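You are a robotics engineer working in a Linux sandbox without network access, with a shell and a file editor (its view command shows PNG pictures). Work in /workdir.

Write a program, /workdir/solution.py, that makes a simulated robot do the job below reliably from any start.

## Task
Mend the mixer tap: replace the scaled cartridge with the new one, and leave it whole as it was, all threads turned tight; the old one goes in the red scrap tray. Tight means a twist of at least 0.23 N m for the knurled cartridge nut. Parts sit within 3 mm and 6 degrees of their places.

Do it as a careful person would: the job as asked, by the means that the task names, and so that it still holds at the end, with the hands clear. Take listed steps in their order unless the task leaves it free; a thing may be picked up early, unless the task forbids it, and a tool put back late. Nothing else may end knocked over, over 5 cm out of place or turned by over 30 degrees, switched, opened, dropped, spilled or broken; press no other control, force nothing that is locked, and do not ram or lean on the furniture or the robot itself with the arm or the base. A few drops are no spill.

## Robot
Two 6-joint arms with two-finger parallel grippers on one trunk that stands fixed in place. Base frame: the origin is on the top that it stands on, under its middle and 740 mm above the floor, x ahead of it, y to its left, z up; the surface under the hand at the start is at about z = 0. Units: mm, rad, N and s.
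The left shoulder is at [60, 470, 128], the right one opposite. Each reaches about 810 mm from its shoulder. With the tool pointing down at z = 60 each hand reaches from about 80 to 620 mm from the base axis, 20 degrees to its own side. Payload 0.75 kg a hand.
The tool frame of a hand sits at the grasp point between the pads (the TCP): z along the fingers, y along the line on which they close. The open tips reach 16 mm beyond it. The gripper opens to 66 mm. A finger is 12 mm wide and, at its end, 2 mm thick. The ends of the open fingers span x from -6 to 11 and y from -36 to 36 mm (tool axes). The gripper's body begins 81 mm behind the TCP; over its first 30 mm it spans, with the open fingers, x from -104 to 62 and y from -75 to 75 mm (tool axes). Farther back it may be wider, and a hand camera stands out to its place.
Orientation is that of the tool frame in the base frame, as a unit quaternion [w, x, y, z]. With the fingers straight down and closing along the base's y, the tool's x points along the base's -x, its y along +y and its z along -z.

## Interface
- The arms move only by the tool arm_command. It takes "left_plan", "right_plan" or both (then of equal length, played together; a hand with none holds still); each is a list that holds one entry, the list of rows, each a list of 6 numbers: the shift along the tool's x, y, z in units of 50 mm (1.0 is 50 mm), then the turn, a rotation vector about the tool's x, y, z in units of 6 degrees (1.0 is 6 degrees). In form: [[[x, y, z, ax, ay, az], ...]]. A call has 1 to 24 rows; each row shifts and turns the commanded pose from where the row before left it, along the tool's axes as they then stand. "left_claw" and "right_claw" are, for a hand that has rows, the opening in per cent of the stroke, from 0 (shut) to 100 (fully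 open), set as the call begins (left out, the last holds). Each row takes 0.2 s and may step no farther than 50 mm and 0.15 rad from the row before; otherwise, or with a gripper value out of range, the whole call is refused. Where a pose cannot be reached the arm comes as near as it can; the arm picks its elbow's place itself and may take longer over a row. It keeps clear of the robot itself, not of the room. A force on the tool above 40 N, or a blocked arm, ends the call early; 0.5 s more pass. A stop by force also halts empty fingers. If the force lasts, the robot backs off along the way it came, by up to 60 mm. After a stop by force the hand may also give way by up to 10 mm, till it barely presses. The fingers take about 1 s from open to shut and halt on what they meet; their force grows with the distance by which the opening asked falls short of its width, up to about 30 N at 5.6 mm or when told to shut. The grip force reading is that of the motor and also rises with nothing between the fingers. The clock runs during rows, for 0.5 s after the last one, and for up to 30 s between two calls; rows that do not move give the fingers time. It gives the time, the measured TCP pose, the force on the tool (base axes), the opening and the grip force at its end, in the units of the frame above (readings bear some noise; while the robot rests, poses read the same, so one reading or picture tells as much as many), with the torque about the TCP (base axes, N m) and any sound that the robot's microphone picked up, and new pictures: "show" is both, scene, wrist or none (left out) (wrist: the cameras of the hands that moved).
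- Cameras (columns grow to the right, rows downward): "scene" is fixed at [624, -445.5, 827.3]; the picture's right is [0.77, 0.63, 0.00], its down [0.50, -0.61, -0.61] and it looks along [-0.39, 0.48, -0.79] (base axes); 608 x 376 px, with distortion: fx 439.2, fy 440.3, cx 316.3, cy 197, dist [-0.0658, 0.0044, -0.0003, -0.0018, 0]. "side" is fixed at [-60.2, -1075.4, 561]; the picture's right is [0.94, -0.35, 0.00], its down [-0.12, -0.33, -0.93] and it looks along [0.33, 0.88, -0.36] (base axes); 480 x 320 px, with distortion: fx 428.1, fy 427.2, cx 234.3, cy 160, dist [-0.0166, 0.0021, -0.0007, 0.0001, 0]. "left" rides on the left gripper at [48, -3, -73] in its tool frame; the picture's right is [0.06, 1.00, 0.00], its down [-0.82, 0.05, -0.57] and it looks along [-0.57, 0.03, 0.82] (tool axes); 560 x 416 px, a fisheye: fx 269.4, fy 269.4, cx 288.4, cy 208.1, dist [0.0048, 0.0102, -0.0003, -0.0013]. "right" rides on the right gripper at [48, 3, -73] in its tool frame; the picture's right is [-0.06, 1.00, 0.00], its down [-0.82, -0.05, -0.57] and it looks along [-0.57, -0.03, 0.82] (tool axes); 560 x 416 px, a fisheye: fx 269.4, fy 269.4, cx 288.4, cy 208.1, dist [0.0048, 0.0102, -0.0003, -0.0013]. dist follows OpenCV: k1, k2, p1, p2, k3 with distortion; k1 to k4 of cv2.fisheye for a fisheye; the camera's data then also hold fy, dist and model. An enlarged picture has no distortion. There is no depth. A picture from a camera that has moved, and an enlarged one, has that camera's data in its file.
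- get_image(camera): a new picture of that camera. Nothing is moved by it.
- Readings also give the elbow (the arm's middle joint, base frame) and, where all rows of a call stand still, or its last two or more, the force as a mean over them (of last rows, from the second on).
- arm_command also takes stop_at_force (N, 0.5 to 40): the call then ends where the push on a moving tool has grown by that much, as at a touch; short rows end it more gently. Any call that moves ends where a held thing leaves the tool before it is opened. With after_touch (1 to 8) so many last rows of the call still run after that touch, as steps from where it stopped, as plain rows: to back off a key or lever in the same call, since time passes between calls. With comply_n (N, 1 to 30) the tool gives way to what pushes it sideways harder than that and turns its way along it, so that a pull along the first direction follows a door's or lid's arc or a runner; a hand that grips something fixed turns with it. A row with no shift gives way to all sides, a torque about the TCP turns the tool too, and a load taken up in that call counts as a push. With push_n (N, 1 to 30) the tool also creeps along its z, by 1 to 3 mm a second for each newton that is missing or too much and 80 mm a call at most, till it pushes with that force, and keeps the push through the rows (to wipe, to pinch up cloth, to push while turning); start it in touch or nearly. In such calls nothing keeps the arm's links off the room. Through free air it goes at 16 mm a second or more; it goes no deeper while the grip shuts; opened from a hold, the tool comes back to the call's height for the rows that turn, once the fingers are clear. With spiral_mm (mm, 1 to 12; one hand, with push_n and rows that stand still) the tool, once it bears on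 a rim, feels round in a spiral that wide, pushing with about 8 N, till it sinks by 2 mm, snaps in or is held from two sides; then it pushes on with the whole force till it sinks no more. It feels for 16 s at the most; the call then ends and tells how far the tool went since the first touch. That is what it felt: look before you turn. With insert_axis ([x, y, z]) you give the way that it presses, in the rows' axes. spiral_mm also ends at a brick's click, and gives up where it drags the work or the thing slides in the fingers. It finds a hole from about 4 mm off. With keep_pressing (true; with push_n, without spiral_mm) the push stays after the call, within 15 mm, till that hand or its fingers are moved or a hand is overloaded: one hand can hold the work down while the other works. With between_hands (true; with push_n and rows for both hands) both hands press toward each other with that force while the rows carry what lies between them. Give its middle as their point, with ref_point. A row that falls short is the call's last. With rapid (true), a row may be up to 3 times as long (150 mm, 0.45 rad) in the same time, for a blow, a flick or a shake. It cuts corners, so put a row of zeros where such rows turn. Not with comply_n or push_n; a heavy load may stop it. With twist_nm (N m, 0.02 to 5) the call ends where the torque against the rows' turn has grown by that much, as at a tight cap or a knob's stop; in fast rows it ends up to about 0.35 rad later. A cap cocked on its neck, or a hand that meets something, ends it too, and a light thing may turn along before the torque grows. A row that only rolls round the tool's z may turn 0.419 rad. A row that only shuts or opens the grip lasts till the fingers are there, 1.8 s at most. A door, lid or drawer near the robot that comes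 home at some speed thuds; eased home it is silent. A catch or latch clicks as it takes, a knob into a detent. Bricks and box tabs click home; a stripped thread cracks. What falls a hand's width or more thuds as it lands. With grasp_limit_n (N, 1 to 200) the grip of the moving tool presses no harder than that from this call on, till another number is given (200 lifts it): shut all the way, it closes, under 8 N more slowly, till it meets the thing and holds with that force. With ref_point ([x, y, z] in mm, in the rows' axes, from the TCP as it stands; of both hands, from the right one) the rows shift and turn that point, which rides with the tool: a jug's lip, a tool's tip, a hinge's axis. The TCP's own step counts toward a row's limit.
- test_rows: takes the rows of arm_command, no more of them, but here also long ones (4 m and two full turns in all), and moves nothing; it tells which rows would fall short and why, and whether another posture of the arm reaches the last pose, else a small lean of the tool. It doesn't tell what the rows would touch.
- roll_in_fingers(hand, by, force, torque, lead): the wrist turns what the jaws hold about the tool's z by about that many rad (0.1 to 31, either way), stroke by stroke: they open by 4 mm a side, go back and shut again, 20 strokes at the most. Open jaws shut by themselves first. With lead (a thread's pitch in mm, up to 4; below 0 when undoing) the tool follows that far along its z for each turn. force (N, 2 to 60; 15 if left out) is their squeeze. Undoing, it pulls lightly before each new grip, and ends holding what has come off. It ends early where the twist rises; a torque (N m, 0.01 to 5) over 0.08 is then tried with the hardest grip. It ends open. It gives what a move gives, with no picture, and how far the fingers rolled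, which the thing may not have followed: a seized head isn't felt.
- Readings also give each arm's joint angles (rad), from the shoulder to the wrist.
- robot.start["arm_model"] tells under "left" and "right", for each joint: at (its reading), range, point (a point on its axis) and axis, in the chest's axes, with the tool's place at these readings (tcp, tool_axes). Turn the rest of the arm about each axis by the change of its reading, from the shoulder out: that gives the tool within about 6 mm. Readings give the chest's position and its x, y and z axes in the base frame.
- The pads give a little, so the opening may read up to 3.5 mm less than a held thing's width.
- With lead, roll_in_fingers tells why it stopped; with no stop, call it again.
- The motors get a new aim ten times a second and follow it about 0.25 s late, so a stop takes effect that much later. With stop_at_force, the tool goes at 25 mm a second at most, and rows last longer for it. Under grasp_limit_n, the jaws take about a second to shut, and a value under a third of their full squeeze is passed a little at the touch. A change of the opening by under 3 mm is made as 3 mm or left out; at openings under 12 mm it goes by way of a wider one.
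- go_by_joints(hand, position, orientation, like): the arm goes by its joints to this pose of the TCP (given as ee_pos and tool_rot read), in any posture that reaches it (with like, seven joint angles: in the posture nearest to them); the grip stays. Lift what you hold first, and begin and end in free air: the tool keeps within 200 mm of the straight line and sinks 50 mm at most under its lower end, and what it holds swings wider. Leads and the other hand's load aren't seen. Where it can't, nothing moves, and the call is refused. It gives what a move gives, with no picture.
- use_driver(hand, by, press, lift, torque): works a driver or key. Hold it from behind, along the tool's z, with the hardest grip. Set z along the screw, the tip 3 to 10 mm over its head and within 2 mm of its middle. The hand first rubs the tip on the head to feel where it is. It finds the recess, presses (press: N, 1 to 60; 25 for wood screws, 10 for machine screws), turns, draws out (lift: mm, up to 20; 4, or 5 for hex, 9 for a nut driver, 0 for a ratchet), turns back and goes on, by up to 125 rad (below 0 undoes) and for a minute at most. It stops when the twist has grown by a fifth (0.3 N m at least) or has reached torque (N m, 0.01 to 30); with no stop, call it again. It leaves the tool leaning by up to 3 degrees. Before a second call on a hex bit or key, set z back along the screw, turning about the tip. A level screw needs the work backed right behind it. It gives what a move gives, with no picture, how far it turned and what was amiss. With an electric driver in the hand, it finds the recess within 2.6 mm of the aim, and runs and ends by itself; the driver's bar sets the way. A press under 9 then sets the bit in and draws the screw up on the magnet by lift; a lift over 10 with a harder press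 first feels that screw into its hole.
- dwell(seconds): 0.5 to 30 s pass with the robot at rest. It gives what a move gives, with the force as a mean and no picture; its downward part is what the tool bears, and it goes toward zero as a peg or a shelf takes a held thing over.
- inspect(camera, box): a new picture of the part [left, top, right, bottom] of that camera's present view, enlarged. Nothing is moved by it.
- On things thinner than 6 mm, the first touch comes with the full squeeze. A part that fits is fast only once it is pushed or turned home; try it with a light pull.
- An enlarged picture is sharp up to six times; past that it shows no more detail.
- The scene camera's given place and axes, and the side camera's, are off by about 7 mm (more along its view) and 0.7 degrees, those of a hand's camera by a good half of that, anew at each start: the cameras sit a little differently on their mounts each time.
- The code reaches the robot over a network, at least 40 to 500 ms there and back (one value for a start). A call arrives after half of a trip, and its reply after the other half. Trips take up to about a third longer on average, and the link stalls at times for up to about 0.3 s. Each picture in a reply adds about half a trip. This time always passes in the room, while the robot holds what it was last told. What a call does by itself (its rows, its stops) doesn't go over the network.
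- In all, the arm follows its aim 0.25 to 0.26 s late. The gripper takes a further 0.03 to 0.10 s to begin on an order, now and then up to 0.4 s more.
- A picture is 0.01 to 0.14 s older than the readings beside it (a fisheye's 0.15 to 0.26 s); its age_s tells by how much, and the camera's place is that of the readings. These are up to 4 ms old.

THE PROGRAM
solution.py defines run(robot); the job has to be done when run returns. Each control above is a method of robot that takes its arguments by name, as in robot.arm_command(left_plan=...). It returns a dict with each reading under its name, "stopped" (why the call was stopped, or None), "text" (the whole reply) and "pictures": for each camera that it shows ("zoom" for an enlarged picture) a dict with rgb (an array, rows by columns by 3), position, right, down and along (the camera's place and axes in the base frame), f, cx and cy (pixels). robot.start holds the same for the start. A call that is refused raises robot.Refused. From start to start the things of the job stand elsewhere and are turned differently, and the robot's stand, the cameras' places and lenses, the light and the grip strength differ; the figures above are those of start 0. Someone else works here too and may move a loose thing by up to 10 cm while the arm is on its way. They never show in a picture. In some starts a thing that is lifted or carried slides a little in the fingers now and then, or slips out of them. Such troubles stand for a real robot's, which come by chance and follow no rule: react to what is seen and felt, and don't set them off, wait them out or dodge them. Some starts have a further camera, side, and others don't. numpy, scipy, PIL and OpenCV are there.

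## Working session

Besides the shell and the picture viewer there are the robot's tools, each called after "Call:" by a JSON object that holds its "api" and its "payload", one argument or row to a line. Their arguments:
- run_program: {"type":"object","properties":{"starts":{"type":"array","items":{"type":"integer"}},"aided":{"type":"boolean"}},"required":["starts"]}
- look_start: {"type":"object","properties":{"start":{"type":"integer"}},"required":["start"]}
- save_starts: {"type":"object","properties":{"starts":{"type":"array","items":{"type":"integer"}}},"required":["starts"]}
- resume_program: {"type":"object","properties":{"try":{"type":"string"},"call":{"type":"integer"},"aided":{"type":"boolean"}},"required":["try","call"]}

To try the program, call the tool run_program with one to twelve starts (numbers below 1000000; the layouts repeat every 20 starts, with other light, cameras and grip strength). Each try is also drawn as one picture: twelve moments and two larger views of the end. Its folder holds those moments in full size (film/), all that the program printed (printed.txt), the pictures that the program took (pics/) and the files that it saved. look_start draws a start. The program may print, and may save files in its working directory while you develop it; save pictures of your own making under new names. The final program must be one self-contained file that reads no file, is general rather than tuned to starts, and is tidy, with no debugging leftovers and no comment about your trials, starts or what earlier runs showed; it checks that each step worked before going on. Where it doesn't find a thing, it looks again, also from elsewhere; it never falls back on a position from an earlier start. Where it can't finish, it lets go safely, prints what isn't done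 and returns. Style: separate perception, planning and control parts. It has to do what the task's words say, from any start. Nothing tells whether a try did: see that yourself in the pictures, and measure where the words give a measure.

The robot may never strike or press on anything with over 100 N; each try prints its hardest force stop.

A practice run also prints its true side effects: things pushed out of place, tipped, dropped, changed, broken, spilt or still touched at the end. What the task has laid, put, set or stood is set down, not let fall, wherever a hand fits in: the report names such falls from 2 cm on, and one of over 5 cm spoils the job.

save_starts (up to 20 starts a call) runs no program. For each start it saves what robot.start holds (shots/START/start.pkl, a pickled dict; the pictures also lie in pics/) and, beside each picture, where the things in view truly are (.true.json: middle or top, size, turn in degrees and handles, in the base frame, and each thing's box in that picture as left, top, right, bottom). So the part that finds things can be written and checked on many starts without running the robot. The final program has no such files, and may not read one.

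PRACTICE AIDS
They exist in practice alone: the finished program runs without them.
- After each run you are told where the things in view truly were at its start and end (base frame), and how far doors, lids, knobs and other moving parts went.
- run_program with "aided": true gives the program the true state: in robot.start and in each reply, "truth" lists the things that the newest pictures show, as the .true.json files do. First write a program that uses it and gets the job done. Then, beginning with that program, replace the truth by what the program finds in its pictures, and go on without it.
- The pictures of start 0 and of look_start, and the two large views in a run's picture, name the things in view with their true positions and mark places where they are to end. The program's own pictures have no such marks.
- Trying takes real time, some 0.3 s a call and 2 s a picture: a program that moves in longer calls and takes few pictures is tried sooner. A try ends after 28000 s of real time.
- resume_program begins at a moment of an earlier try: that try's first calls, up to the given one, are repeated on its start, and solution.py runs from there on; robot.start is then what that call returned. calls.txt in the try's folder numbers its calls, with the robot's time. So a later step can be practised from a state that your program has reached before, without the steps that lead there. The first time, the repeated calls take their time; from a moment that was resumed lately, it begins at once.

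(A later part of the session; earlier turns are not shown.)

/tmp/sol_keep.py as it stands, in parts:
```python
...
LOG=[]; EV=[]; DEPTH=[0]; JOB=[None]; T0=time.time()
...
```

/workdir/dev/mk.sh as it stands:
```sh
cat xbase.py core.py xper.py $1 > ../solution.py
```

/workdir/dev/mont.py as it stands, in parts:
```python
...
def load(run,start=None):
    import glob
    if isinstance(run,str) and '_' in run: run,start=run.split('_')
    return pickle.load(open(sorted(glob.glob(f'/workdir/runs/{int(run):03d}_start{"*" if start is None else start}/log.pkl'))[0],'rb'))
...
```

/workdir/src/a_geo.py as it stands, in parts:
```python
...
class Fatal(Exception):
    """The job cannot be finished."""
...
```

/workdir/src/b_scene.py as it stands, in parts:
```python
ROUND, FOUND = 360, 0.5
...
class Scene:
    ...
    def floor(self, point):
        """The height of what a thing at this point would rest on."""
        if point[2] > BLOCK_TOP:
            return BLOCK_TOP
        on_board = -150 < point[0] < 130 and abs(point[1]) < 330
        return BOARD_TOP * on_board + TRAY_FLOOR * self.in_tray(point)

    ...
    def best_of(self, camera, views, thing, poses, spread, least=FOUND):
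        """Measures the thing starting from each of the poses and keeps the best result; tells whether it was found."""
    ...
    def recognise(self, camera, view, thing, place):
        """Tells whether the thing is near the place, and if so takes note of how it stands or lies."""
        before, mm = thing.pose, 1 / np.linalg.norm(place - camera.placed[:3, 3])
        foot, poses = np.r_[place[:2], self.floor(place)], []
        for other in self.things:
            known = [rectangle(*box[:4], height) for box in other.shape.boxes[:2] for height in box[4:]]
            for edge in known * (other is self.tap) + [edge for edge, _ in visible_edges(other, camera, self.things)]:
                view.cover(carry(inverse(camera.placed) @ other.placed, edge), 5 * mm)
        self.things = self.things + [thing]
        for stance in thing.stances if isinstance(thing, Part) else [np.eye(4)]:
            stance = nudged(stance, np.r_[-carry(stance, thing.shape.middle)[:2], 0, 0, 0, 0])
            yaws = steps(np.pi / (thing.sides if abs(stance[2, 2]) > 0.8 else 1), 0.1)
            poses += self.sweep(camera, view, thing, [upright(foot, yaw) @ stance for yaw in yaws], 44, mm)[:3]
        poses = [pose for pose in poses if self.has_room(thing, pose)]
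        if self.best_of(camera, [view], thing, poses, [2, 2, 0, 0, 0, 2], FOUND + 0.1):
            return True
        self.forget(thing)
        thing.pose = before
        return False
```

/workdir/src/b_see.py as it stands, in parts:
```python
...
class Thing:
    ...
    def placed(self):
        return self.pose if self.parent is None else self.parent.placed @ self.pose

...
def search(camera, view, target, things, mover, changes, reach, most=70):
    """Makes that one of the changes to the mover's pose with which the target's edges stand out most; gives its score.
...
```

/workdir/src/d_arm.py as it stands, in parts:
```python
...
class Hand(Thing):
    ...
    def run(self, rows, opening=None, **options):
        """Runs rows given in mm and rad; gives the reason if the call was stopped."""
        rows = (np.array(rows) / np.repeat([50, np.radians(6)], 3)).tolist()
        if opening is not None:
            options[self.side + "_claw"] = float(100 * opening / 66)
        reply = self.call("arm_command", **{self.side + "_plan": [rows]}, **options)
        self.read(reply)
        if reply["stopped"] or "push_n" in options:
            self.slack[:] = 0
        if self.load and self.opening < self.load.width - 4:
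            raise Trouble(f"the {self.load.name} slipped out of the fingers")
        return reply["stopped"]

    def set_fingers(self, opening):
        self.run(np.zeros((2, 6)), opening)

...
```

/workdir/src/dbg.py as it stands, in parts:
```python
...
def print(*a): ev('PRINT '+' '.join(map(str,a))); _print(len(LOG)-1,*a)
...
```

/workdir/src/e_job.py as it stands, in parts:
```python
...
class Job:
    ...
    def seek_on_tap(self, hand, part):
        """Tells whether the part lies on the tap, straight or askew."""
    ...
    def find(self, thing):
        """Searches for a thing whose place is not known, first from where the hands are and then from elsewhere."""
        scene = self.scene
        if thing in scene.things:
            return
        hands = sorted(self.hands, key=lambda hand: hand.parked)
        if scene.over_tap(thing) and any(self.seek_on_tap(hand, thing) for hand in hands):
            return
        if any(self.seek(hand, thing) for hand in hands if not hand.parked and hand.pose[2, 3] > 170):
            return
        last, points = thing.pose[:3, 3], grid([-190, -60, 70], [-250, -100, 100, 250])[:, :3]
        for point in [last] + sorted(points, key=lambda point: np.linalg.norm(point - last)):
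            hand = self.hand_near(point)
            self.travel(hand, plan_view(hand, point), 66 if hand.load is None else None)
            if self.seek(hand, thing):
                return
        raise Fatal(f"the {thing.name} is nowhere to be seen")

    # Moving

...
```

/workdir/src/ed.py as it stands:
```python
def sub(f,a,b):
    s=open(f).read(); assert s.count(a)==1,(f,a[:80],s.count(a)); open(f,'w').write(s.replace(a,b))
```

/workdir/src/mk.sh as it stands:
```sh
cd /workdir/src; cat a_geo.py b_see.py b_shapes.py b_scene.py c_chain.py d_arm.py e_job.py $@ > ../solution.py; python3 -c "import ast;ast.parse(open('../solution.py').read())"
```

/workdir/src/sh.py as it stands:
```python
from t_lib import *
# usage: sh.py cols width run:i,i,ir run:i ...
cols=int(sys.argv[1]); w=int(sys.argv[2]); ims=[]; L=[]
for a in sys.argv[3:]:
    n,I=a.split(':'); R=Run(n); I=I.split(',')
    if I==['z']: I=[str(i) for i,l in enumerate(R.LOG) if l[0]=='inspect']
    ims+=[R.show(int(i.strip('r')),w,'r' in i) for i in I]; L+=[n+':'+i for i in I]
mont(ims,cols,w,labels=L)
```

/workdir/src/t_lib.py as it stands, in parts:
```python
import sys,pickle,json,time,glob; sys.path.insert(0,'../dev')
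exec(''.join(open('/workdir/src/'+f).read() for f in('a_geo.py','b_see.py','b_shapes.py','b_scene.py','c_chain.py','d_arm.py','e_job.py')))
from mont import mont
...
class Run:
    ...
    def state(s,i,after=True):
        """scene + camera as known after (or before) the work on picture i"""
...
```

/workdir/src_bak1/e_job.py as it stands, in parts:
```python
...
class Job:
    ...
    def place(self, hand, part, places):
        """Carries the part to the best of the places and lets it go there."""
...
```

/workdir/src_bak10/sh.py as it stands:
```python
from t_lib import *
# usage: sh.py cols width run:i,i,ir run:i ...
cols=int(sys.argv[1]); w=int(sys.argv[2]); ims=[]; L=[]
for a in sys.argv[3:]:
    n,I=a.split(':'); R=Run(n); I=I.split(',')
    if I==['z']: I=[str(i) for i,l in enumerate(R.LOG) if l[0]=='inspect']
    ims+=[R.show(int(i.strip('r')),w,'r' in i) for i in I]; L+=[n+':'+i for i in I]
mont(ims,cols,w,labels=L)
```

```bash
cd /workdir/src; python3 - <<'EOF'
from ed import sub
sub('d_arm.py',"""            self.slack[:] = 0
        if self.load and self.opening < self.load.width - 4:
""","""            self.slack[:] = 0
        if self.load and opening is None and reply[self.side + "_finger_force"] < 5:
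            self.set_fingers(0)  # a stop by force halts emptied fingers, so their opening alone would not tell
        if self.load and self.opening < self.load.width - 4:
""")
sub('e_job.py',"""                return
        raise Fatal(f"the {thing.name} is nowhere to be seen")
""","""                return
        thing.pose = scene.tap.pose
        if thing is scene.tray or not any(self.seek_on_tap(hand, thing) for hand in hands):
            raise Fatal(f"the {thing.name} is nowhere to be seen")
""")
EOF
cd ../runs; for s in 234 237 243; do echo == $s; i=$(grep -m1 PRINT 078_start$s/trace.txt | cut -d' ' -f1); awk -v i=$i '$1>=i-4 && $1<=i+9' 078_start$s/trace.txt | grep -v "locate\|t90\|t180" | cut -c1-170 | head -24; done
```

```text
== 234
293       set_fingers(64.4) -> 64.8 at [ 168.2 -411.6  240.7]
294       travel(right hand,[  62.3 -240.6   88.5],64.4) miss [-1.9  1.2 -3.7  0.4  0.5 -0.3] q [ 0.73 -0.07  2.13  0.03  1.09  0.67]
297       take_bearings(camera) bearings True [  63.1 -243.3   91.9] tap [ 1.  -0.8  0. ] y-1 t0.0
297       measure nut 0.00 [  59.3 -240.6    9. ] y-60 t0.0 d[0. 0. 0. 0. 0. 0.]
297 PRINT Trouble: the nut is not where it was
297 recover()
298   set_fingers(66) -> 64.8 at [  62.7 -243.1   91.4]
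298 stand_up(nut)
299   travel(right hand,[  76.8 -223.9  200. ],66) miss [1.3 1.1 3.8 0.2 0.1 0.4] q [ 0.75 -0.03  1.72  0.03  1.58 -0.07]
299   seek(right hand,nut)
301     take_bearings(camera) bearings True [  76.5 -225.   197.3] tap [ 1.1 -0.9  0. ] y-2 t0.0
302     measure nut 0.82 [  31.8 -151.2    9. ] y-0 t0.0 d[-0.2 -0.2  0.   0.   0.  -0. ]
302     recognise(camera,nut) [  30. -159.   25.] True
302 move(nut)
302   pick(nut)
302     approach(right hand,nut,w39 z[ 0.  0. -1.])
303       travel(right hand,[  34.4 -149.7   88.5],64.4) miss [-2.2 -1.1 -2.6 -0.1  0.  -0.1] q [0.98 0.1  1.93 0.04 1.13 0.39]
306       take_bearings(camera) bearings True [  34.3 -148.8   90.6] tap [ 0.9 -0.7  0. ] y-1 t0.0
306       measure nut 0.77 [  31.4 -151.     9. ] y-0 t0.0 d[-0.4  0.2  0.   0.   0.  -0. ]
== 237
474       measure lever 0.05 [-39.8 259.7   9. ] y-0 t0.0 d[0. 0. 0. 0. 0. 0.]
477       take_bearings(camera) bearings True [-39.  257.2  48.6] tap [0.3 1.4 0. ] y-0 t0.0
477       measure lever 0.04 [-39.8 259.7   9. ] y-0 t0.0 d[0. 0. 0. 0. 0. 0.]
477 PRINT Trouble: the lever is not where it was
477 recover()
478   set_fingers(66) -> 65.9 at [-39.2 257.3  48.4]
481   creep [-39.2 257.3  80. ] True: 0.0/-32/0.0 0.8/-18/2.1 2.7/-8/0.2 0.6/-0/0.2
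481 stand_up(lever)
482   travel(left hand,[ 19.2 227.3 200. ],66) miss [-0.8 -0.9  1.5 -0.3 -0.2  0.1] q [ 0.51  0.12  1.56 -0.    1.83 -0.05]
482   seek(left hand,lever)
484     take_bearings(camera) bearings True [ 21.4 228.4 199.8] tap [0.3 1.4 0. ] y-0 t0.0
485     measure lever 0.84 [-63.5 202.2   9. ] y7 t0.0 d[-0.4  0.3  0.   0.   0.   1.4]
485     measure lever 0.84 [-63.5 202.2   9. ] y7 t0.0 d[ 0.  -0.6  0.   0.   0.  -4.3]
485     measure lever 0.84 [-63.5 202.2   9. ] y7 t0.0 d[  0.8  -1.4   0.    0.    0.  -10. ]
485     recognise(camera,lever) [-48. 219.  25.] True
485 move(lever)
485   pick(lever)
485     approach(left hand,lever,w39 z[ 0.  0. -1.])
486       travel(left hand,[-60.8 201.1  86.5],64) miss [-1.1  1.  -3.2  0.   0.3  0.3] q [ 0.74 -0.14  2.22 -0.01  1.1   0.31]
== 243
244         take_bearings(camera) bearings False [ -32.7 -226.7   90.3] tap [2.5 3.8 0. ] y3 t0.0
247         take_bearings(camera) bearings False [ -32.9 -227.1   89.8] tap [2.5 3.8 0. ] y3 t0.0
247 PRINT Trouble: the new cartridge is not where it was
247 recover()
248   set_fingers(56.7) -> 56.7 at [ -32.9 -227.2   89.1]
249   creep [ -32.9 -227.2   99.1] True: 0.0/-10/0.0 1.5/-1/0.9
249 stand_up(new cartridge)
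250   set_fingers(66) -> 65.8 at [ -34.  -228.2   99.2]
251   travel(right hand,[ -76.9 -208.2  200. ],66) miss [-0.1  1.8  1.7  0.5  0.4  0.5] q [ 1.16 -0.03  1.72 -0.    1.58 -0.03]
251   seek(right hand,new cartridge)
253     take_bearings(camera) bearings True [ -77.2 -209.2  199.7] tap [4.9 3.5 0. ] y4 t0.0
254     measure new cartridge 0.26 [ -99. -170.   13.] y-34 t0.0 d[0. 0. 0. 0. 0. 0.]
254     measure new cartridge 0.28 [ -99. -168.   13.] y-46 t0.0 d[0. 0. 0. 0. 0. 0.]
254     measure new cartridge 0.25 [ -99. -170.   13.] y46 t0.0 d[0. 0. 0. 0. 0. 0.]
254     recognise(camera,new cartridge) [ -93. -168.   25.] False
255     measure new cartridge 0.26 [ -95. -247.   13.] y23 t0.0 d[0. 0. 0. 0. 0. 0.]
255     measure new cartridge 0.27 [ -97. -245.   13.] y-17 t0.0 d[0. 0. 0. 0. 0. 0.]
255     measure new cartridge 0.28 [ -97. -245.   13.] y-40 t0.0 d[0. 0. 0. 0. 0. 0.]
255     recognise(camera,new cartridge) [ -93. -243.   25.] False
256     measure new cartridge 0.33 [ -67. -197.   13.] y34 t0.0 d[0. 0. 0. 0. 0. 0.]
256     measure new cartridge 0.27 [ -67. -197.   13.] y-17 t0.0 d[0. 0. 0. 0. 0. 0.]
256     measure new cartridge 0.27 [ -67. -197.   13.] y-11 t0.0 d[0. 0. 0. 0. 0. 0.]
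256     recognise(camera,new cartridge) [ -39. -165.   25.] False
```

```bash
cd /workdir/runs; grep -n "new cartridge" 078_start243/trace.txt | cut -d: -f2- | cut -c1-150 | awk '$1<250' | head -30; cd ../src; grep -n "CARTRIDGE" -A7 b_shapes.py | head -50; grep -n "def fit" -B2 -A48 b_see.py
```

```text
20 seek(left hand,new cartridge)
23   measure new cartridge 0.30 [-262.  -69.    0.] y-46 t0.0 d[0. 0. 0. 0. 0. 0.]
23   measure new cartridge 0.31 [-262.  -69.    0.] y-6 t0.0 d[0. 0. 0. 0. 0. 0.]
23   measure new cartridge 0.29 [-262.  -69.    0.] y17 t0.0 d[0. 0. 0. 0. 0. 0.]
23   measure new cartridge 0.31 [-274.3  -37.8   12.5] y97 t90.0 d[0. 0. 0. 0. 0. 0.]
23   measure new cartridge 0.26 [-271.4  -37.2   12.5] y103 t90.0 d[0. 0. 0. 0. 0. 0.]
23   measure new cartridge 0.33 [-273.2  -38.    12.5] y92 t90.0 d[0. 0. 0. 0. 0. 0.]
23   recognise(camera,new cartridge) [-234.  -39.   25.] False
24   measure new cartridge 0.05 [ -47. -287.   13.] y-34 t0.0 d[0. 0. 0. 0. 0. 0.]
24   measure new cartridge 0.08 [ -45. -287.   13.] y34 t0.0 d[0. 0. 0. 0. 0. 0.]
24   measure new cartridge 0.07 [ -47. -287.   13.] y-29 t0.0 d[0. 0. 0. 0. 0. 0.]
24   measure new cartridge 0.26 [ -73.2 -273.7   25.5] y40 t90.0 d[0. 0. 0. 0. 0. 0.]
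24   measure new cartridge 0.48 [ -88.  -231.    25.5] y0 t90.0 d[0. 0. 0. 0. 0. 0.]
24   measure new cartridge 0.24 [ -76.9 -271.4   25.5] y34 t90.0 d[0. 0. 0. 0. 0. 0.]
24   recognise(camera,new cartridge) [ -39. -243.   25.] False
25   measure new cartridge 0.00 [44. 64.  9.] y-6 t0.0 d[0. 0. 0. 0. 0. 0.]
25   measure new cartridge 0.03 [44. 64.  9.] y-11 t0.0 d[0. 0. 0. 0. 0. 0.]
25   measure new cartridge 0.00 [44. 62.  9.] y6 t0.0 d[0. 0. 0. 0. 0. 0.]
25   recognise(camera,new cartridge) [18. 72. 25.] False
26 seek(left hand,new cartridge)
29   measure new cartridge 0.30 [-262.  -69.    0.] y-6 t0.0 d[0. 0. 0. 0. 0. 0.]
29   measure new cartridge 0.28 [-262.  -69.    0.] y-46 t0.0 d[0. 0. 0. 0. 0. 0.]
29   measure new cartridge 0.30 [-260.  -69.    0.] y6 t0.0 d[0. 0. 0. 0. 0. 0.]
29   measure new cartridge 0.34 [-272.3  -37.8   12.5] y97 t90.0 d[0. 0. 0. 0. 0. 0.]
29   measure new cartridge 0.34 [-271.4  -37.2   12.5] y103 t90.0 d[0. 0. 0. 0. 0. 0.]
29   measure new cartridge 0.36 [-273.2  -38.    12.5] y92 t90.0 d[0. 0. 0. 0. 0. 0.]
29   recognise(camera,new cartridge) [-234.  -39.   25.] False
30   measure new cartridge 0.01 [ -45. -259.   13.] y34 t0.0 d[0. 0. 0. 0. 0. 0.]
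30   measure new cartridge 0.04 [ -47. -285.   13.] y-40 t0.0 d[0. 0. 0. 0. 0. 0.]
30   measure new cartridge 0.13 [ -45. -259.   13.] y-29 t0.0 d[0. 0. 0. 0. 0. 0.]
46:NEW_CARTRIDGE, OLD_CARTRIDGE = cartridge(blue_inside, blue_inside), cartridge(any_step, warm_inside)
47-
48-# The outline of one finger from the middle of its inner face, in the tool's frame.
49-FINGER = np.array([(9.44, -0.06, 16.59), (-1.54, -0.09, 16.63), (-25.49, 6.65, -49.78), (-27, 7, -62), (11, 60, -70),
50-                   (29, 60, -55), (21, 27, -40), (18.38, 24.64, -34.38), (8.83, 2.42, 15.03)])
51-
52-
53-def finger_outlines(opening):
215-
216-
217:def fit(camera, views, targets, things, spreads, reaches):
218-    """Adjusts the poses of the things in spreads, by about that much, till the targets' edges meet the pictures.
219-
220-    The reaches are the angles over which steps are sought, round by round. Gives for each target the share
221-    of its visible edges that was found and the number of points in that share.
222-    """
223-    movers, first = list(spreads), [thing.pose for thing in spreads]
224-    spread = np.concatenate([spreads[thing] for thing in movers])
225-    basis = np.diag(spread)[spread > 0]
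226-    state, found = np.zeros(len(basis)), {target: (0.0, 0) for target in targets}
227-
228-    def apply(values):
229-        for thing, pose, change in zip(movers, first, (values @ basis).reshape(-1, 6)):
230-            thing.pose = nudged(pose, change)
231-
232-    for reach in reaches:
233-        groups = []
234-        for target in targets:
235-            edges, relative = visible_edges(target, camera, things), inverse(camera.placed) @ target.placed
236-            for view in views:
237-                marks = []
238-                for edge, test in edges:
239-                    pixels = view.project(carry(relative, edge))
240-                    shown = view.shows(pixels[:, 0])
241-                    if shown.any():
242-                        clearest = find_steps(view, pixels[shown], max(2.5, reach * view.focal[0]), test)
243-                        marks.append((edge[shown, 0], *clearest))
244-                if marks:
245-                    groups.append((target, view, *map(np.concatenate, zip(*marks))))
246-        if not groups:
247-            break
248-
249-        def predicted(values):
250-            apply(values)
251-            inward = inverse(camera.placed)
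252-            return np.concatenate([(view.project(carry(inward @ target.placed, points)) * across).sum(1)
253-                                   for target, view, points, across, _, _ in groups])
254-
255-        places, trust = (np.concatenate([group[i] for group in groups]) for i in (4, 5))
256-        focal = np.concatenate([np.full(len(group[2]), group[1].focal[0]) for group in groups])
257-        finest = np.maximum(0.5, 0.0012 * focal)
258-        base, origin, rows = predicted(state), state, np.arange(len(places))
259-        slope = np.stack([(predicted(state + 1e-3 * step) - base) * 1e3 for step in np.eye(len(state))], 1)
260-        for share in np.geomspace(1 / 2, 1 / 6, 6):
261-            width = np.maximum(share * reach * focal, finest)
262-            misses = (places - (base + slope @ (state - origin))[:, None]) / width[:, None]
263-            weights = trust / (1 + misses ** 2) ** 2
264-            choice, scaled = weights.argmax(1), slope / width[:, None]
265-            miss, weight = misses[rows, choice], 0.3 * weights[rows, choice]
```

```bash
cd /workdir/runs; grep "new cartridge" 078_start243/trace.txt | awk '$1>=30 && $1<250' | grep -v " 0\.[0-4][0-9] " | cut -c1-150 | head -30; cd ../src; sed -n 1,46p b_shapes.py; grep -n "def blue_inside" -B32 -A14 b_see.py
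```

```text
30   measure new cartridge 0.65 [ -87.7 -230.2   25.5] y28 t90.0 d[ 0.3  0.8  0.  28.5 -0.1 -0.5]
30   measure new cartridge 0.65 [ -87.8 -234.7   25.5] y33 t90.0 d[ 0.  -0.8  0.  28.4  2.5 -1.3]
30   recognise(camera,new cartridge) [ -39. -243.   25.] True
240 stand_up(new cartridge)
240   move(new cartridge)
240     pick(new cartridge)
240       approach(right hand,new cartridge,w7 z[ 1.   0.  -0.1])
247 PRINT Trouble: the new cartridge is not where it was
249 stand_up(new cartridge)

# ----------------------------------------------------------------------------------------------------------------------
# Perception: the things of the job, and finding them
# ----------------------------------------------------------------------------------------------------------------------

BOARD_TOP, TRAY_FLOOR, BLOCK_TOP = 9.0, 4.0, 44.0
BOARD = Shape(boxes=[(79, 91, -156, -144, 9, 22)],
              edges=[(rectangle(-147, 127, -327, 327, 8, 6), wood_outside)])
TAP = Shape(cylinders=[(27, 44, 47.8), (24, 44, 106.3), (16, 106, 116.9)],
            boxes=[(-55, 55, -75, 75, 9, 17), (-40, 40, -56, 56, 17, 44), (-114, 0, -15, 15, 62, 100),
                   (40, 58, -22, 22, 17, 38)],
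            edges=[(rectangle(-40, 40, -56, 56, 44, 2), warm_inside), (ring(27, 47.8), any_step),
                   (ring(24, 106.3), any_step), (ring(16, 116.9), any_step), (ring(13.9, 116.9), any_step)],
            walls=[(24, 55, 105, any_step)], tint=warm_inside)
TRAY = Shape(boxes=[(-42, -38, -55, 55, 0, 22), (38, 42, -55, 55, 0, 22),
                    (-42, 42, -55, -51, 0, 22), (-42, 42, 51, 55, 0, 22)],
             edges=[(line(a + (22,), b + (22,), 3), red_inside) for a, b in
                    (((-42, -44), (-42, 44)), ((-31, 55), (31, 55)), ((42, 44), (42, -44)), ((31, -55), (-31, -55)))],
             tint=red_inside)
NUT = Shape(cylinders=[(20, 0, 26)],
            edges=[(ring(20.3, 0.5, 2.5), any_step), (ring(19.9, 26), any_step), (ring(10.4, 26.1), any_step)],
            underside=[ring(16.9, 0)], walls=[(20.4, 2, 24, any_step)], tint=gold_inside)
COVER = Shape(cylinders=[(24, 0, 18), (22.8, 0, 31.3), (10.9, 0, 33.7)],
              edges=[(ring(24, 0.2, 2.5), any_step), (ring(22.8, 31.3), any_step), (ring(10.9, 33.7, 1), any_step)],
              underside=[ring(21.9, 0)], walls=[(24, 1, 16, any_step)])
LEVER = Shape(cylinders=[(20, 0.4, 20), (18, 0.4, 22)],
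              boxes=[(-78, -10, -9, 9, 16, 20), (-78, -10, -6.5, 6.5, 15, 22)],
              edges=[(ring(19.9, 0.4, 2.5), any_step), (ring(20, 20), any_step), (ring(18, 22), any_step),
                     (line((-75, 6.5, 22), (-22, 6.5, 22)), any_step),
                     (line((-22, -6.5, 22), (-75, -6.5, 22)), any_step)],
              marks=[(ring(2, 22.3, 0.6, -12, 3), red_inside), (ring(2, 22.3, 0.6, -12, -3), blue_inside)],
              underside=[rectangle(-4.3, 4.3, -4.3, 4.3, 0.4, 1),
                         line((-75, 6.5, 15), (-22, 6.5, 15)), line((-22, -6.5, 15), (-75, -6.5, 15))],
              walls=[(20, 2, 19, any_step)])


def cartridge(body, tint):
    corners = [(x, y) for x in (-3.9, 3.9) for y in (-3.9, 3.9)]
    return Shape(cylinders=[(12.5, 1, 29.8), (9.3, 29, 36.8)], boxes=[(-4, 4, -4, 4, 36, 57)],
                 edges=[(ring(12.5, 1, 1), body), (ring(12.5, 29.8, 1), any_step), (ring(9.3, 36.8, 1), any_step),
                        (rectangle(-4, 4, -4, 4, 57, 0.65), any_step)],
                 underside=[line(corner + (40,), corner + (56,), 1) for corner in corners],
                 walls=[(12.5, 2, 29, body)], tint=tint)


NEW_CARTRIDGE, OLD_CARTRIDGE = cartridge(blue_inside, blue_inside), cartridge(any_step, warm_inside)
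```

```bash
cd /workdir/src; python3 sh.py 3 450 78_243:28r,30r,30; grep -n "blue_inside\|def red_inside\|def warm_inside\|def gold_inside\|def any_step" -A5 b_see.py | head -70
```

```text
53:def any_step(inner, outer):
54-    return np.linalg.norm(outer - inner, axis=-1) / 1.7
55-
56-
57-def dark_inside(inner, outer):
58-    return (outer - inner).mean(-1)
--
65:warm_inside, blue_inside = more_of([1, 0, -1]), more_of([-1, 0, 1])
66-red_inside, gold_inside = more_of([1, -1.5, 0.5]), more_of([0.3, 0.8, -1.2])
67-
68-
69-def wood_outside(inner, outer):
70-    return np.minimum((outer - inner)[..., 1], 3 * warm_inside(outer, inner) + 10)
```

View /workdir/v/a.png

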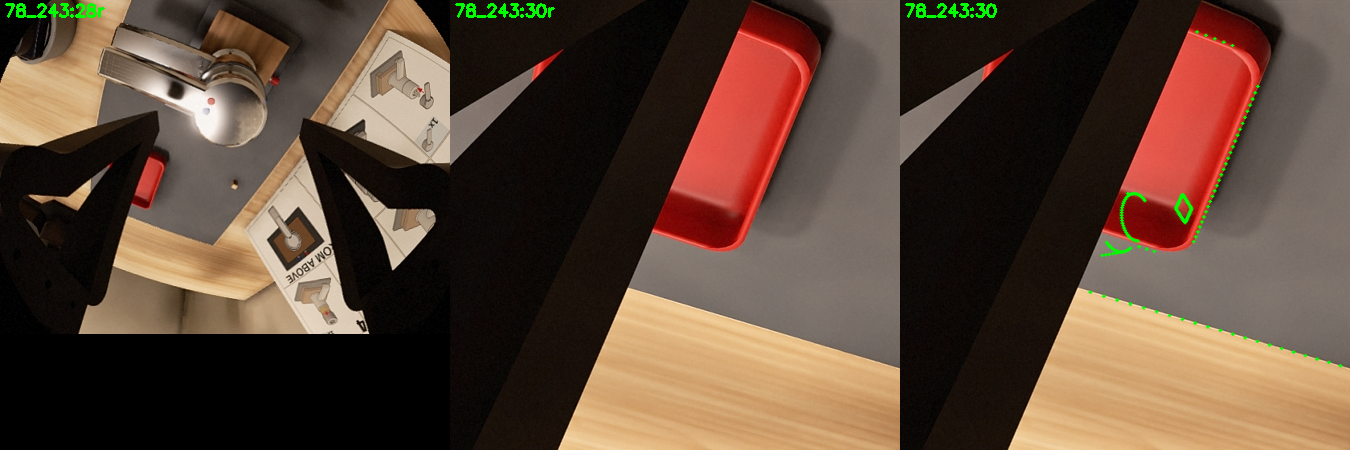

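```bash
cd /workdir/src; cat > t58.py <<'EOF'
import pickle,glob,re,numpy as np,collections
rows=[]
for d in sorted(glob.glob('/workdir/runs/0[5-7]*_start*/log.pkl')):
    if int(d.split('/')[-2][:3])<56: continue
    try: LOG,EV=pickle.load(open(d,'rb'))
    except Exception as e: continue
    for j,(i,t,S) in enumerate(EV):
        m=re.match(r'\s*recognise\(camera,(.*?)\).* True',t)
        if not m: continue
        name=m.group(1); sh=[float(re.search(name+r' ([\d.]+)',e[1]).group(1)) for e in EV[max(0,j-14):j] if e[0]==i and 'measure '+name in e[1]]
        side=LOG[i][1]['camera']; cam=S[side+' hand'][0]@S[side+' hand'][1]; P=S[name][0][:3,3]
        nx=[e for e in EV[j+1:] if 'measure '+name in e[1]][:2]
        ok=max([float(re.search(name+r' ([\d.]+)',e[1]).group(1)) for e in nx]+[0])
        rows.append((name,np.linalg.norm(cam[:3,3]-P),max(sh),ok,d.split('/')[-2],i))
by=collections.defaultdict(list)
for r in rows: by[r[0]].append(r)
for n,v in by.items():
    print(n,len(v),'dist',np.percentile([r[1] for r in v],[0,50,90,100]).round(),'share',np.percentile([r[2] for r in v],[0,10,50]).round(2))
    print('   ',' '.join('%.0f/%.2f%s'%(r[1],r[2],'' if r[3]>=.5 else '!'+r[4][1:3]+'_'+r[4][9:]) for r in sorted(v,key=lambda r:r[1]) if r[2]<(.7 if 'tray' in n else .82)))
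EOF
python3 t58.py
```

```text
scrap tray 84 dist [260. 277. 492. 506.] share [0.64 0.71 0.77]
    260/0.64
new cartridge 85 dist [265. 371. 406. 483.] share [0.65 0.92 0.98]
    374/0.73!74_223 374/0.65!78_243
lever 16 dist [238. 266. 286. 294.] share [0.63 0.66 0.8 ]
    238/0.65 242/0.70 242/0.70 243/0.76 253/0.66 263/0.63!73_171 267/0.79 270/0.80 284/0.74
nut 7 dist [257. 268. 294. 297.] share [0.77 0.78 0.81]
    260/0.81 263/0.79 268/0.77 282/0.78
cover 6 dist [270. 283. 293. 294.] share [0.92 0.93 0.96]
    
```

```bash
cd /workdir/src; grep "new cartridge" ../runs/074_start223/trace.txt | grep -v " 0\.[0-4][0-9] " | grep -v False | cut -c1-130 | head -12
python3 - <<'EOF'
from ed import sub
sub('b_scene.py',"""        if self.best_of(camera, [view], thing, poses, [2, 2, 0, 0, 0, 2], FOUND + 0.1):
""","""        afar = isinstance(thing, Part) and 1 / mm > 320  # small in the picture, a part matches stray edges more easily
        if self.best_of(camera, [view], thing, poses, [2, 2, 0, 0, 0, 2], FOUND + (0.3 if afar else 0.1)):
""")
EOF
awk 'length>120' [a-e]_*.py; python3 -c "
import numpy as np,pickle
from t_lib import *
for run,i in (('78_243',30),):
    R=Run(run); sc,cam=R.state(i,False); print(np.linalg.norm(cam.placed[:3,3]-[-39,-243,25]))"
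```

```text
21 seek(left hand,new cartridge)
26   measure new cartridge 0.50 [ -83.7 -246.5   25.5] y17 t90.0 d[-0.3  0.2  0.   5.6  1.1  0.2]
26   measure new cartridge 0.54 [ -82.7 -251.5   25.5] y30 t90.0 d[ 0.   0.   0.  10.9  3.5  1.1]
27 seek(left hand,new cartridge)
32   measure new cartridge 0.50 [ -83.8 -241.5   25.5] y11 t90.0 d[ 1.  -3.6  0.   5.7  0.5 -0.5]
32   measure new cartridge 0.73 [ -85.2 -239.4   25.5] y39 t90.0 d[-0.8  1.3  0.  28.   5.3 -1.5]
32   recognise(camera,new cartridge) [ -36. -243.   25.] True
246 stand_up(new cartridge)
246   move(new cartridge)
246     pick(new cartridge)
246       approach(right hand,new cartridge,w7 z[ 1.   0.  -0.2])
250 PRINT Trouble: the new cartridge is not where it was
374.4480734219777
```

```bash
cd /workdir/src; python3 - <<'EOF'
from ed import sub
sub('b_scene.py',"""        before, mm = thing.pose, 1 / np.linalg.norm(place - camera.placed[:3, 3])
        foot, poses = np.r_[place[:2], self.floor(place)], []
""","""        before, distance = thing.pose, np.linalg.norm(place - camera.placed[:3, 3])
        mm, foot, poses = 1 / distance, np.r_[place[:2], self.floor(place)], []
""")
sub('b_scene.py',"""        afar = isinstance(thing, Part) and 1 / mm > 320  # small in the picture, a part matches stray edges more easily
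""","""        afar = isinstance(thing, Part) and distance > 320  # a part that looks small matches stray edges more easily
""")
EOF
awk 'length>120' [a-e]_*.py; sh mk.sh dbg.py
```

```text
(no output)
```

Call:
{"api": "run_program", "payload": {
  "starts": [244,243,245,246,247,248,249,250,251,252],
  "aided": true
}}

```text
start 244: the program ran to its end; ended at 902 s after 529 calls; force stops 1, the hardest at 40 N; side effects: none; picture: runs/079_start244/film.png
truly, at the start (base frame, mm): new cartridge middle [268.0, 127.0, 38.0], turned -179.0 degrees; cartridge cover middle [270.0, -20.0, 124.0], turned -90.0 degrees; mixer lever middle [241.0, -20.0, 156.0], turned -90.0 degrees; mixer scrap top [205.0, -225.0, 13.0], turned -90.0 degrees; basin mixer tap middle [242.0, -20.0, 63.0], turned -90.0 degrees; grey work board middle [260.0, -20.0, 11.0], turned -90.0 degrees; red scrap tray middle [205.0, -225.0, 20.0], turned -90.0 degrees; tap leaflet middle [515.0, -146.0, 133.0], turned -91.0 degrees
truly, at the end (base frame, mm): new cartridge middle [272.0, -21.0, 130.0], turned 179.0 degrees; cartridge cover middle [271.0, -21.0, 124.0], turned -92.0 degrees; mixer lever middle [242.0, -21.0, 156.0], turned -91.0 degrees; scaled cartridge middle [204.0, -226.0, 42.0], turned -120.0 degrees; mixer scrap top [205.0, -225.0, 13.0], turned -90.0 degrees; tap leaflet middle [515.0, -146.0, 133.0], turned -91.0 degrees; red scrap tray middle [205.0, -225.0, 20.0], turned -90.0 degrees
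249 Trouble: the new cartridge has moved
526 The tap is mended.
calls 530 pics 93 clock 901.9 real 1541 cpu 43

start 243: the program ran to its end; ended at 897 s after 541 calls; force stops 0; side effects: none; picture: runs/079_start243/film.png
truly, at the start (base frame, mm): new cartridge middle [301.0, 169.0, 38.0], turned 121.0 degrees; cartridge cover middle [270.0, 30.0, 124.0], turned -90.0 degrees; mixer lever middle [241.0, 30.0, 156.0], turned -90.0 degrees; mixer scrap top [205.0, -175.0, 13.0], turned -90.0 degrees; basin mixer tap middle [242.0, 30.0, 63.0], turned -90.0 degrees; red scrap tray middle [205.0, -175.0, 20.0], turned -90.0 degrees; grey work board middle [260.0, 30.0, 11.0], turned -90.0 degrees; tap leaflet middle [523.0, -12.0, 133.0], turned -89.0 degrees
truly, at the end (base frame, mm): new cartridge middle [278.0, 38.0, 130.0], turned 98.0 degrees; cartridge cover middle [279.0, 39.0, 124.0], turned -80.0 degrees; mixer lever middle [250.0, 34.0, 156.0], turned -83.0 degrees; scaled cartridge middle [204.0, -176.0, 42.0], turned -90.0 degrees; mixer scrap top [205.0, -174.0, 13.0], turned -90.0 degrees; red scrap tray middle [205.0, -174.0, 20.0], turned -90.0 degrees
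538 The tap is mended.
calls 542 pics 102 clock 897.0 real 1563 cpu 59

start 245: the program ran to its end; ended at 880 s after 523 calls; force stops 0; side effects: none; picture: runs/079_start245/film.png
truly, at the start (base frame, mm): new cartridge middle [262.0, 220.0, 38.0], turned -61.0 degrees; cartridge cover middle [320.0, 30.0, 124.0], turned -90.0 degrees; mixer lever middle [291.0, 30.0, 156.0], turned -90.0 degrees; mixer scrap top [255.0, -175.0, 13.0], turned -90.0 degrees; basin mixer tap middle [292.0, 30.0, 63.0], turned -90.0 degrees; red scrap tray middle [255.0, -175.0, 20.0], turned -90.0 degrees; grey work board middle [310.0, 30.0, 11.0], turned -90.0 degrees; tap leaflet middle [574.0, -16.0, 133.0], turned -87.0 degrees
truly, at the end (base frame, mm): new cartridge middle [320.0, 30.0, 130.0], turned -92.0 degrees; cartridge cover middle [320.0, 30.0, 124.0], turned -89.0 degrees; mixer lever middle [291.0, 31.0, 156.0], turned -91.0 degrees; scaled cartridge middle [255.0, -176.0, 42.0], turned -120.0 degrees; mixer scrap top [255.0, -175.0, 13.0], turned -90.0 degrees; red scrap tray middle [255.0, -175.0, 20.0], turned -90.0 degrees
520 The tap is mended.
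calls 524 pics 96 clock 879.7 real 1483 cpu 46

start 246: the program ran to its end; ended at 824 s after 546 calls; force stops 1, the hardest at 40 N; side effects: none; picture: runs/079_start246/film.png
truly, at the start (base frame, mm): new cartridge middle [312.0, 222.0, 38.0], turned 139.0 degrees; cartridge cover middle [320.0, 30.0, 124.0], turned -90.0 degrees; mixer lever middle [291.0, 30.0, 156.0], turned -90.0 degrees; mixer scrap top [255.0, -175.0, 13.0], turned -90.0 degrees; basin mixer tap middle [292.0, 30.0, 63.0], turned -90.0 degrees; red scrap tray middle [255.0, -175.0, 20.0], turned -90.0 degrees; grey work board middle [310.0, 30.0, 11.0], turned -90.0 degrees; tap leaflet middle [587.0, -52.0, 133.0], turned -87.0 degrees
truly, at the end (base frame, mm): new cartridge middle [320.0, 30.0, 130.0], turned 90.0 degrees; cartridge cover middle [320.0, 30.0, 124.0], turned -88.0 degrees; mixer lever middle [291.0, 31.0, 156.0], turned -91.0 degrees; scaled cartridge middle [254.0, -176.0, 42.0], turned -120.0 degrees; mixer scrap top [255.0, -175.0, 13.0], turned -90.0 degrees; red scrap tray middle [255.0, -175.0, 20.0], turned -90.0 degrees
312 Trouble: the nut is not where it was
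543 The tap is mended.
calls 547 pics 102 clock 824.3 real 1429 cpu 49

start 247: the program ran to its end; ended at 832 s after 542 calls; force stops 0; side effects: none; picture: runs/079_start247/film.png
truly, at the start (base frame, mm): new cartridge middle [414.0, 66.0, 38.0], turned -7.0 degrees; cartridge cover middle [320.0, 30.0, 124.0], turned -90.0 degrees; mixer lever middle [291.0, 30.0, 156.0], turned -90.0 degrees; mixer scrap top [255.0, -175.0, 13.0], turned -90.0 degrees; basin mixer tap middle [292.0, 30.0, 63.0], turned -90.0 degrees; red scrap tray middle [255.0, -175.0, 20.0], turned -90.0 degrees; grey work board middle [310.0, 30.0, 11.0], turned -90.0 degrees; tap leaflet middle [574.0, 52.0, 133.0], turned -93.0 degrees
truly, at the end (base frame, mm): cartridge cover middle [320.0, 31.0, 124.0], turned -86.0 degrees; mixer lever middle [291.0, 31.0, 156.0], turned -91.0 degrees; scaled cartridge middle [254.0, -175.0, 42.0], turned -119.0 degrees; mixer scrap top [255.0, -174.0, 13.0], turned -90.0 degrees; red scrap tray middle [255.0, -174.0, 20.0], turned -90.0 degrees; basin mixer tap middle [291.0, 31.0, 63.0], turned -90.0 degrees; tap leaflet middle [574.0, 52.0, 133.0], turned -93.0 degrees
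539 The tap is mended.
calls 543 pics 94 clock 831.5 real 1488 cpu 39

start 248: the program ran to its end; ended at 897 s after 591 calls; force stops 0; side effects: none; picture: runs/079_start248/film.png
truly, at the start (base frame, mm): new cartridge middle [403.0, 228.0, 38.0], turned 4.0 degrees; cartridge cover middle [370.0, 30.0, 124.0], turned -90.0 degrees; mixer lever middle [341.0, 30.0, 156.0], turned -90.0 degrees; mixer scrap top [305.0, -175.0, 13.0], turned -90.0 degrees; basin mixer tap middle [342.0, 30.0, 63.0], turned -90.0 degrees; red scrap tray middle [305.0, -175.0, 20.0], turned -90.0 degrees; grey work board middle [360.0, 30.0, 11.0], turned -90.0 degrees; tap leaflet middle [646.0, 16.0, 133.0], turned -89.0 degrees
truly, at the end (base frame, mm): cartridge cover middle [369.0, 31.0, 124.0], turned -90.0 degrees; mixer lever middle [341.0, 31.0, 156.0], turned -90.0 degrees; scaled cartridge middle [302.0, -172.0, 42.0], turned -122.0 degrees; mixer scrap top [305.0, -175.0, 13.0], turned -90.0 degrees; red scrap tray middle [305.0, -175.0, 20.0], turned -90.0 degrees; basin mixer tap middle [341.0, 31.0, 63.0], turned -90.0 degrees
336 Trouble: the nut slipped out of the fingers
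588 The tap is mended.
calls 592 pics 107 clock 897.2 real 1548 cpu 54

start 249: the program ran to its end; ended at 852 s after 557 calls; force stops 1, the hardest at 40 N; side effects: none; picture: runs/079_start249/film.png
truly, at the start (base frame, mm): new cartridge middle [350.0, 163.0, 38.0], turned -45.0 degrees; cartridge cover middle [370.0, 30.0, 124.0], turned -90.0 degrees; mixer lever middle [341.0, 30.0, 156.0], turned -90.0 degrees; mixer scrap top [305.0, -175.0, 13.0], turned -90.0 degrees; basin mixer tap middle [342.0, 30.0, 63.0], turned -90.0 degrees; red scrap tray middle [305.0, -175.0, 20.0], turned -90.0 degrees; grey work board middle [360.0, 30.0, 11.0], turned -90.0 degrees; tap leaflet middle [626.0, 43.0, 133.0], turned -94.0 degrees
truly, at the end (base frame, mm): cartridge cover middle [371.0, 32.0, 124.0], turned -87.0 degrees; mixer lever middle [342.0, 32.0, 156.0], turned -89.0 degrees; scaled cartridge middle [305.0, -177.0, 42.0], turned -121.0 degrees; mixer scrap top [305.0, -174.0, 13.0], turned -90.0 degrees; red scrap tray middle [305.0, -174.0, 20.0], turned -90.0 degrees; basin mixer tap middle [343.0, 32.0, 63.0], turned -90.0 degrees
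554 The tap is mended.
calls 558 pics 98 clock 852.2 real 1433 cpu 47

start 250: the program ran to its end; ended at 973 s after 539 calls; force stops 1, the hardest at 40 N; side effects: none; picture: runs/079_start250/film.png
truly, at the start (base frame, mm): new cartridge middle [298.0, 102.0, 38.0], turned -80.0 degrees; cartridge cover middle [320.0, -20.0, 124.0], turned -90.0 degrees; mixer lever middle [291.0, -20.0, 156.0], turned -90.0 degrees; mixer scrap top [255.0, -225.0, 13.0], turned -90.0 degrees; red scrap tray middle [255.0, -225.0, 20.0], turned -90.0 degrees; basin mixer tap middle [292.0, -20.0, 63.0], turned -90.0 degrees; grey work board middle [310.0, -20.0, 11.0], turned -90.0 degrees; tap leaflet middle [583.0, -63.0, 133.0], turned -90.0 degrees
truly, at the end (base frame, mm): new cartridge middle [321.0, -19.0, 130.0], turned -90.0 degrees; cartridge cover middle [321.0, -20.0, 124.0], turned -98.0 degrees; knurled cartridge nut middle [321.0, -20.0, 121.0], turned -161.0 degrees; mixer lever middle [292.0, -19.0, 156.0], turned -91.0 degrees; scaled cartridge middle [254.0, -225.0, 42.0], turned -120.0 degrees; mixer scrap top [255.0, -225.0, 13.0], turned -90.0 degrees; red scrap tray middle [255.0, -225.0, 20.0], turned -90.0 degrees; tap leaflet middle [583.0, -63.0, 133.0], turned -90.0 degrees
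181 Trouble: the nut slipped out of the fingers
292 Trouble: the nut slipped out of the fingers
536 The tap is mended.
calls 540 pics 96 clock 973.0 real 1622 cpu 46

start 251: the program ran to its end; ended at 970 s after 533 calls; force stops 0; side effects: none; picture: runs/079_start251/film.png
truly, at the start (base frame, mm): new cartridge middle [207.0, 204.0, 38.0], turned -143.0 degrees; cartridge cover middle [220.0, -20.0, 124.0], turned -90.0 degrees; mixer lever middle [191.0, -20.0, 156.0], turned -90.0 degrees; mixer scrap top [155.0, -225.0, 13.0], turned -90.0 degrees; basin mixer tap middle [192.0, -20.0, 63.0], turned -90.0 degrees; tap leaflet middle [487.0, -27.0, 133.0], turned -87.0 degrees; grey work board middle [210.0, -20.0, 11.0], turned -90.0 degrees; red scrap tray middle [155.0, -225.0, 20.0], turned -90.0 degrees
truly, at the end (base frame, mm): new cartridge middle [219.0, -21.0, 130.0], turned 179.0 degrees; cartridge cover middle [220.0, -20.0, 124.0], turned -90.0 degrees; mixer lever middle [191.0, -21.0, 156.0], turned -91.0 degrees; scaled cartridge middle [156.0, -226.0, 42.0], turned 30.0 degrees; mixer scrap top [155.0, -226.0, 13.0], turned -90.0 degrees; red scrap tray middle [155.0, -226.0, 20.0], turned -90.0 degrees; tap leaflet middle [487.0, -27.0, 133.0], turned -87.0 degrees
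530 The tap is mended.
calls 534 pics 95 clock 969.7 real 1627 cpu 43

start 252: the program ran to its end; ended at 847 s after 546 calls; force stops 0; side effects: none; picture: runs/079_start252/film.png
truly, at the start (base frame, mm): new cartridge middle [375.0, 217.0, 38.0], turned 170.0 degrees; cartridge cover middle [320.0, 30.0, 124.0], turned -90.0 degrees; mixer lever middle [291.0, 30.0, 156.0], turned -90.0 degrees; mixer scrap top [255.0, -175.0, 13.0], turned -90.0 degrees; basin mixer tap middle [292.0, 30.0, 63.0], turned -90.0 degrees; red scrap tray middle [255.0, -175.0, 20.0], turned -90.0 degrees; grey work board middle [310.0, 30.0, 11.0], turned -90.0 degrees; tap leaflet middle [578.0, 24.0, 133.0], turned -89.0 degrees
truly, at the end (base frame, mm): new cartridge middle [319.0, 31.0, 130.0], turned -90.0 degrees; cartridge cover middle [320.0, 31.0, 124.0], turned -90.0 degrees; mixer lever middle [291.0, 31.0, 156.0], turned -90.0 degrees; scaled cartridge middle [255.0, -173.0, 42.0], turned -119.0 degrees; mixer scrap top [255.0, -174.0, 13.0], turned -90.0 degrees; red scrap tray middle [255.0, -174.0, 20.0], turned -90.0 degrees; basin mixer tap middle [291.0, 31.0, 63.0], turned -90.0 degrees
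543 The tap is mended.
calls 547 pics 99 clock 847.0 real 1450 cpu 46
```

```bash
cd /workdir; cp final_v10.py solution.py
```

```text
(no output)
```

```bash
cd /workdir; md5sum solution.py final_v10.py; cd src; grep -n "mast_room\|afar\|finger_force" [a-e]_*.py | cut -c1-150; cd ../runs; grep -E "take_bearings|^[0-9]+ +(move|unscrew|tighten|press_home|tug|pick)" 079_start243/trace.txt | sed -E 's/ +/ /g; s/take_bearings\(camera\) bearings (True|False) \[[^]]*\]//' | awk '{k=$0; sub(/^[0-9]+ /,"",k); printf "%s | ", $0}' | sed -E 's/ t0\.0//g; s/ 0\. \]/]/g' | fold -w 220 | head -30
```

```text
342b645ef3e3041750a62665c01c838b  solution.py
342b645ef3e3041750a62665c01c838b  final_v10.py
b_scene.py:240:        afar = isinstance(thing, Part) and distance > 320  # a part that looks small matches stray edges more easily
b_scene.py:241:        if self.best_of(camera, [view], thing, poses, [2, 2, 0, 0, 0, 2], FOUND + (0.3 if afar else 0.1)):
c_chain.py:28:    def mast_room(self, points):
c_chain.py:137:    room = min(room, hand.chain.mast_room(points))
d_arm.py:95:        if self.load and opening is None and reply[self.side + "_finger_force"] < 5:
5  tap [0.3 0.7] y0 | 11  tap [ 0.4 -0.5] y-1 | 13  tap [ 0.5 -0.5] y-0 | 19  tap [0.5 0.3] y0 | 22  tap [0.6 0.5] y0 | 28  tap [0.5 0.5] y0 | 37  tap [ 0. -0.9] y-0 | 45  tap [0.1 0.1] y-0 | 46 move(lever) | 46 pick(lev
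er) | 50  tap [0.3 0.1] y0 | 60 tug(60) [ 2.5 -4.1 181. ] | 70  tap [0.3 0.1] y0 | 82 move(cover) | 82 pick(cover) | 87  tap [0.8 1.6] y-0 | 109  tap [1.9 1.5] y-1 | 120 unscrew() | 125  tap [0.9 0.] y-1 | 130  tap [ 1. 
-0.7] y-0 | 142  tap [ 0.4 -1.] y-0 | 151  tap [ 1.1 -0.4] y0 | 161  tap [ 1.1 -0.] y0 | 168  tap [ 1.2 -0.] y0 | 181 move(nut) | 181 pick(nut) | 185  tap [6.9 1.6] y6 | 209  tap [5.9 1.3] y6 | 221 move(old cartridge) | 
221 pick(old cartridge) | 229  tap [6.9 5.2] y5 | 246  tap [6.9 5.2] y5 | 260 move(new cartridge) | 260 pick(new cartridge) | 267  tap [6.9 5.2] y5 | 283  tap [7.9 6.2] y6 | 305 move(nut) | 305 pick(nut) | 311  tap [6.7 
5.3] y5 | 327  tap [7.1 5.9] y6 | 348 tighten() | 352  tap [7.1 5.2] y5 | 357  tap [6.7 5.4] y6 | 373  tap [6.9 5.] y6 | 386  tap [6.9 4.8] y6 | 399  tap [8.8 7.6] y8 | 411  tap [9.6 7.8] y8 | 427 move(cover) | 427 pick(
cover) | 432  tap [9.9 7.5] y7 | 448  tap [10. 10.4] y8 | 476 move(lever) | 476 pick(lever) | 481  tap [8.4 8.2] y7 | 496  tap [9.1 7.3] y8 | 518 press_home() | 522  tap [9.1 6.5] y8 | 
```

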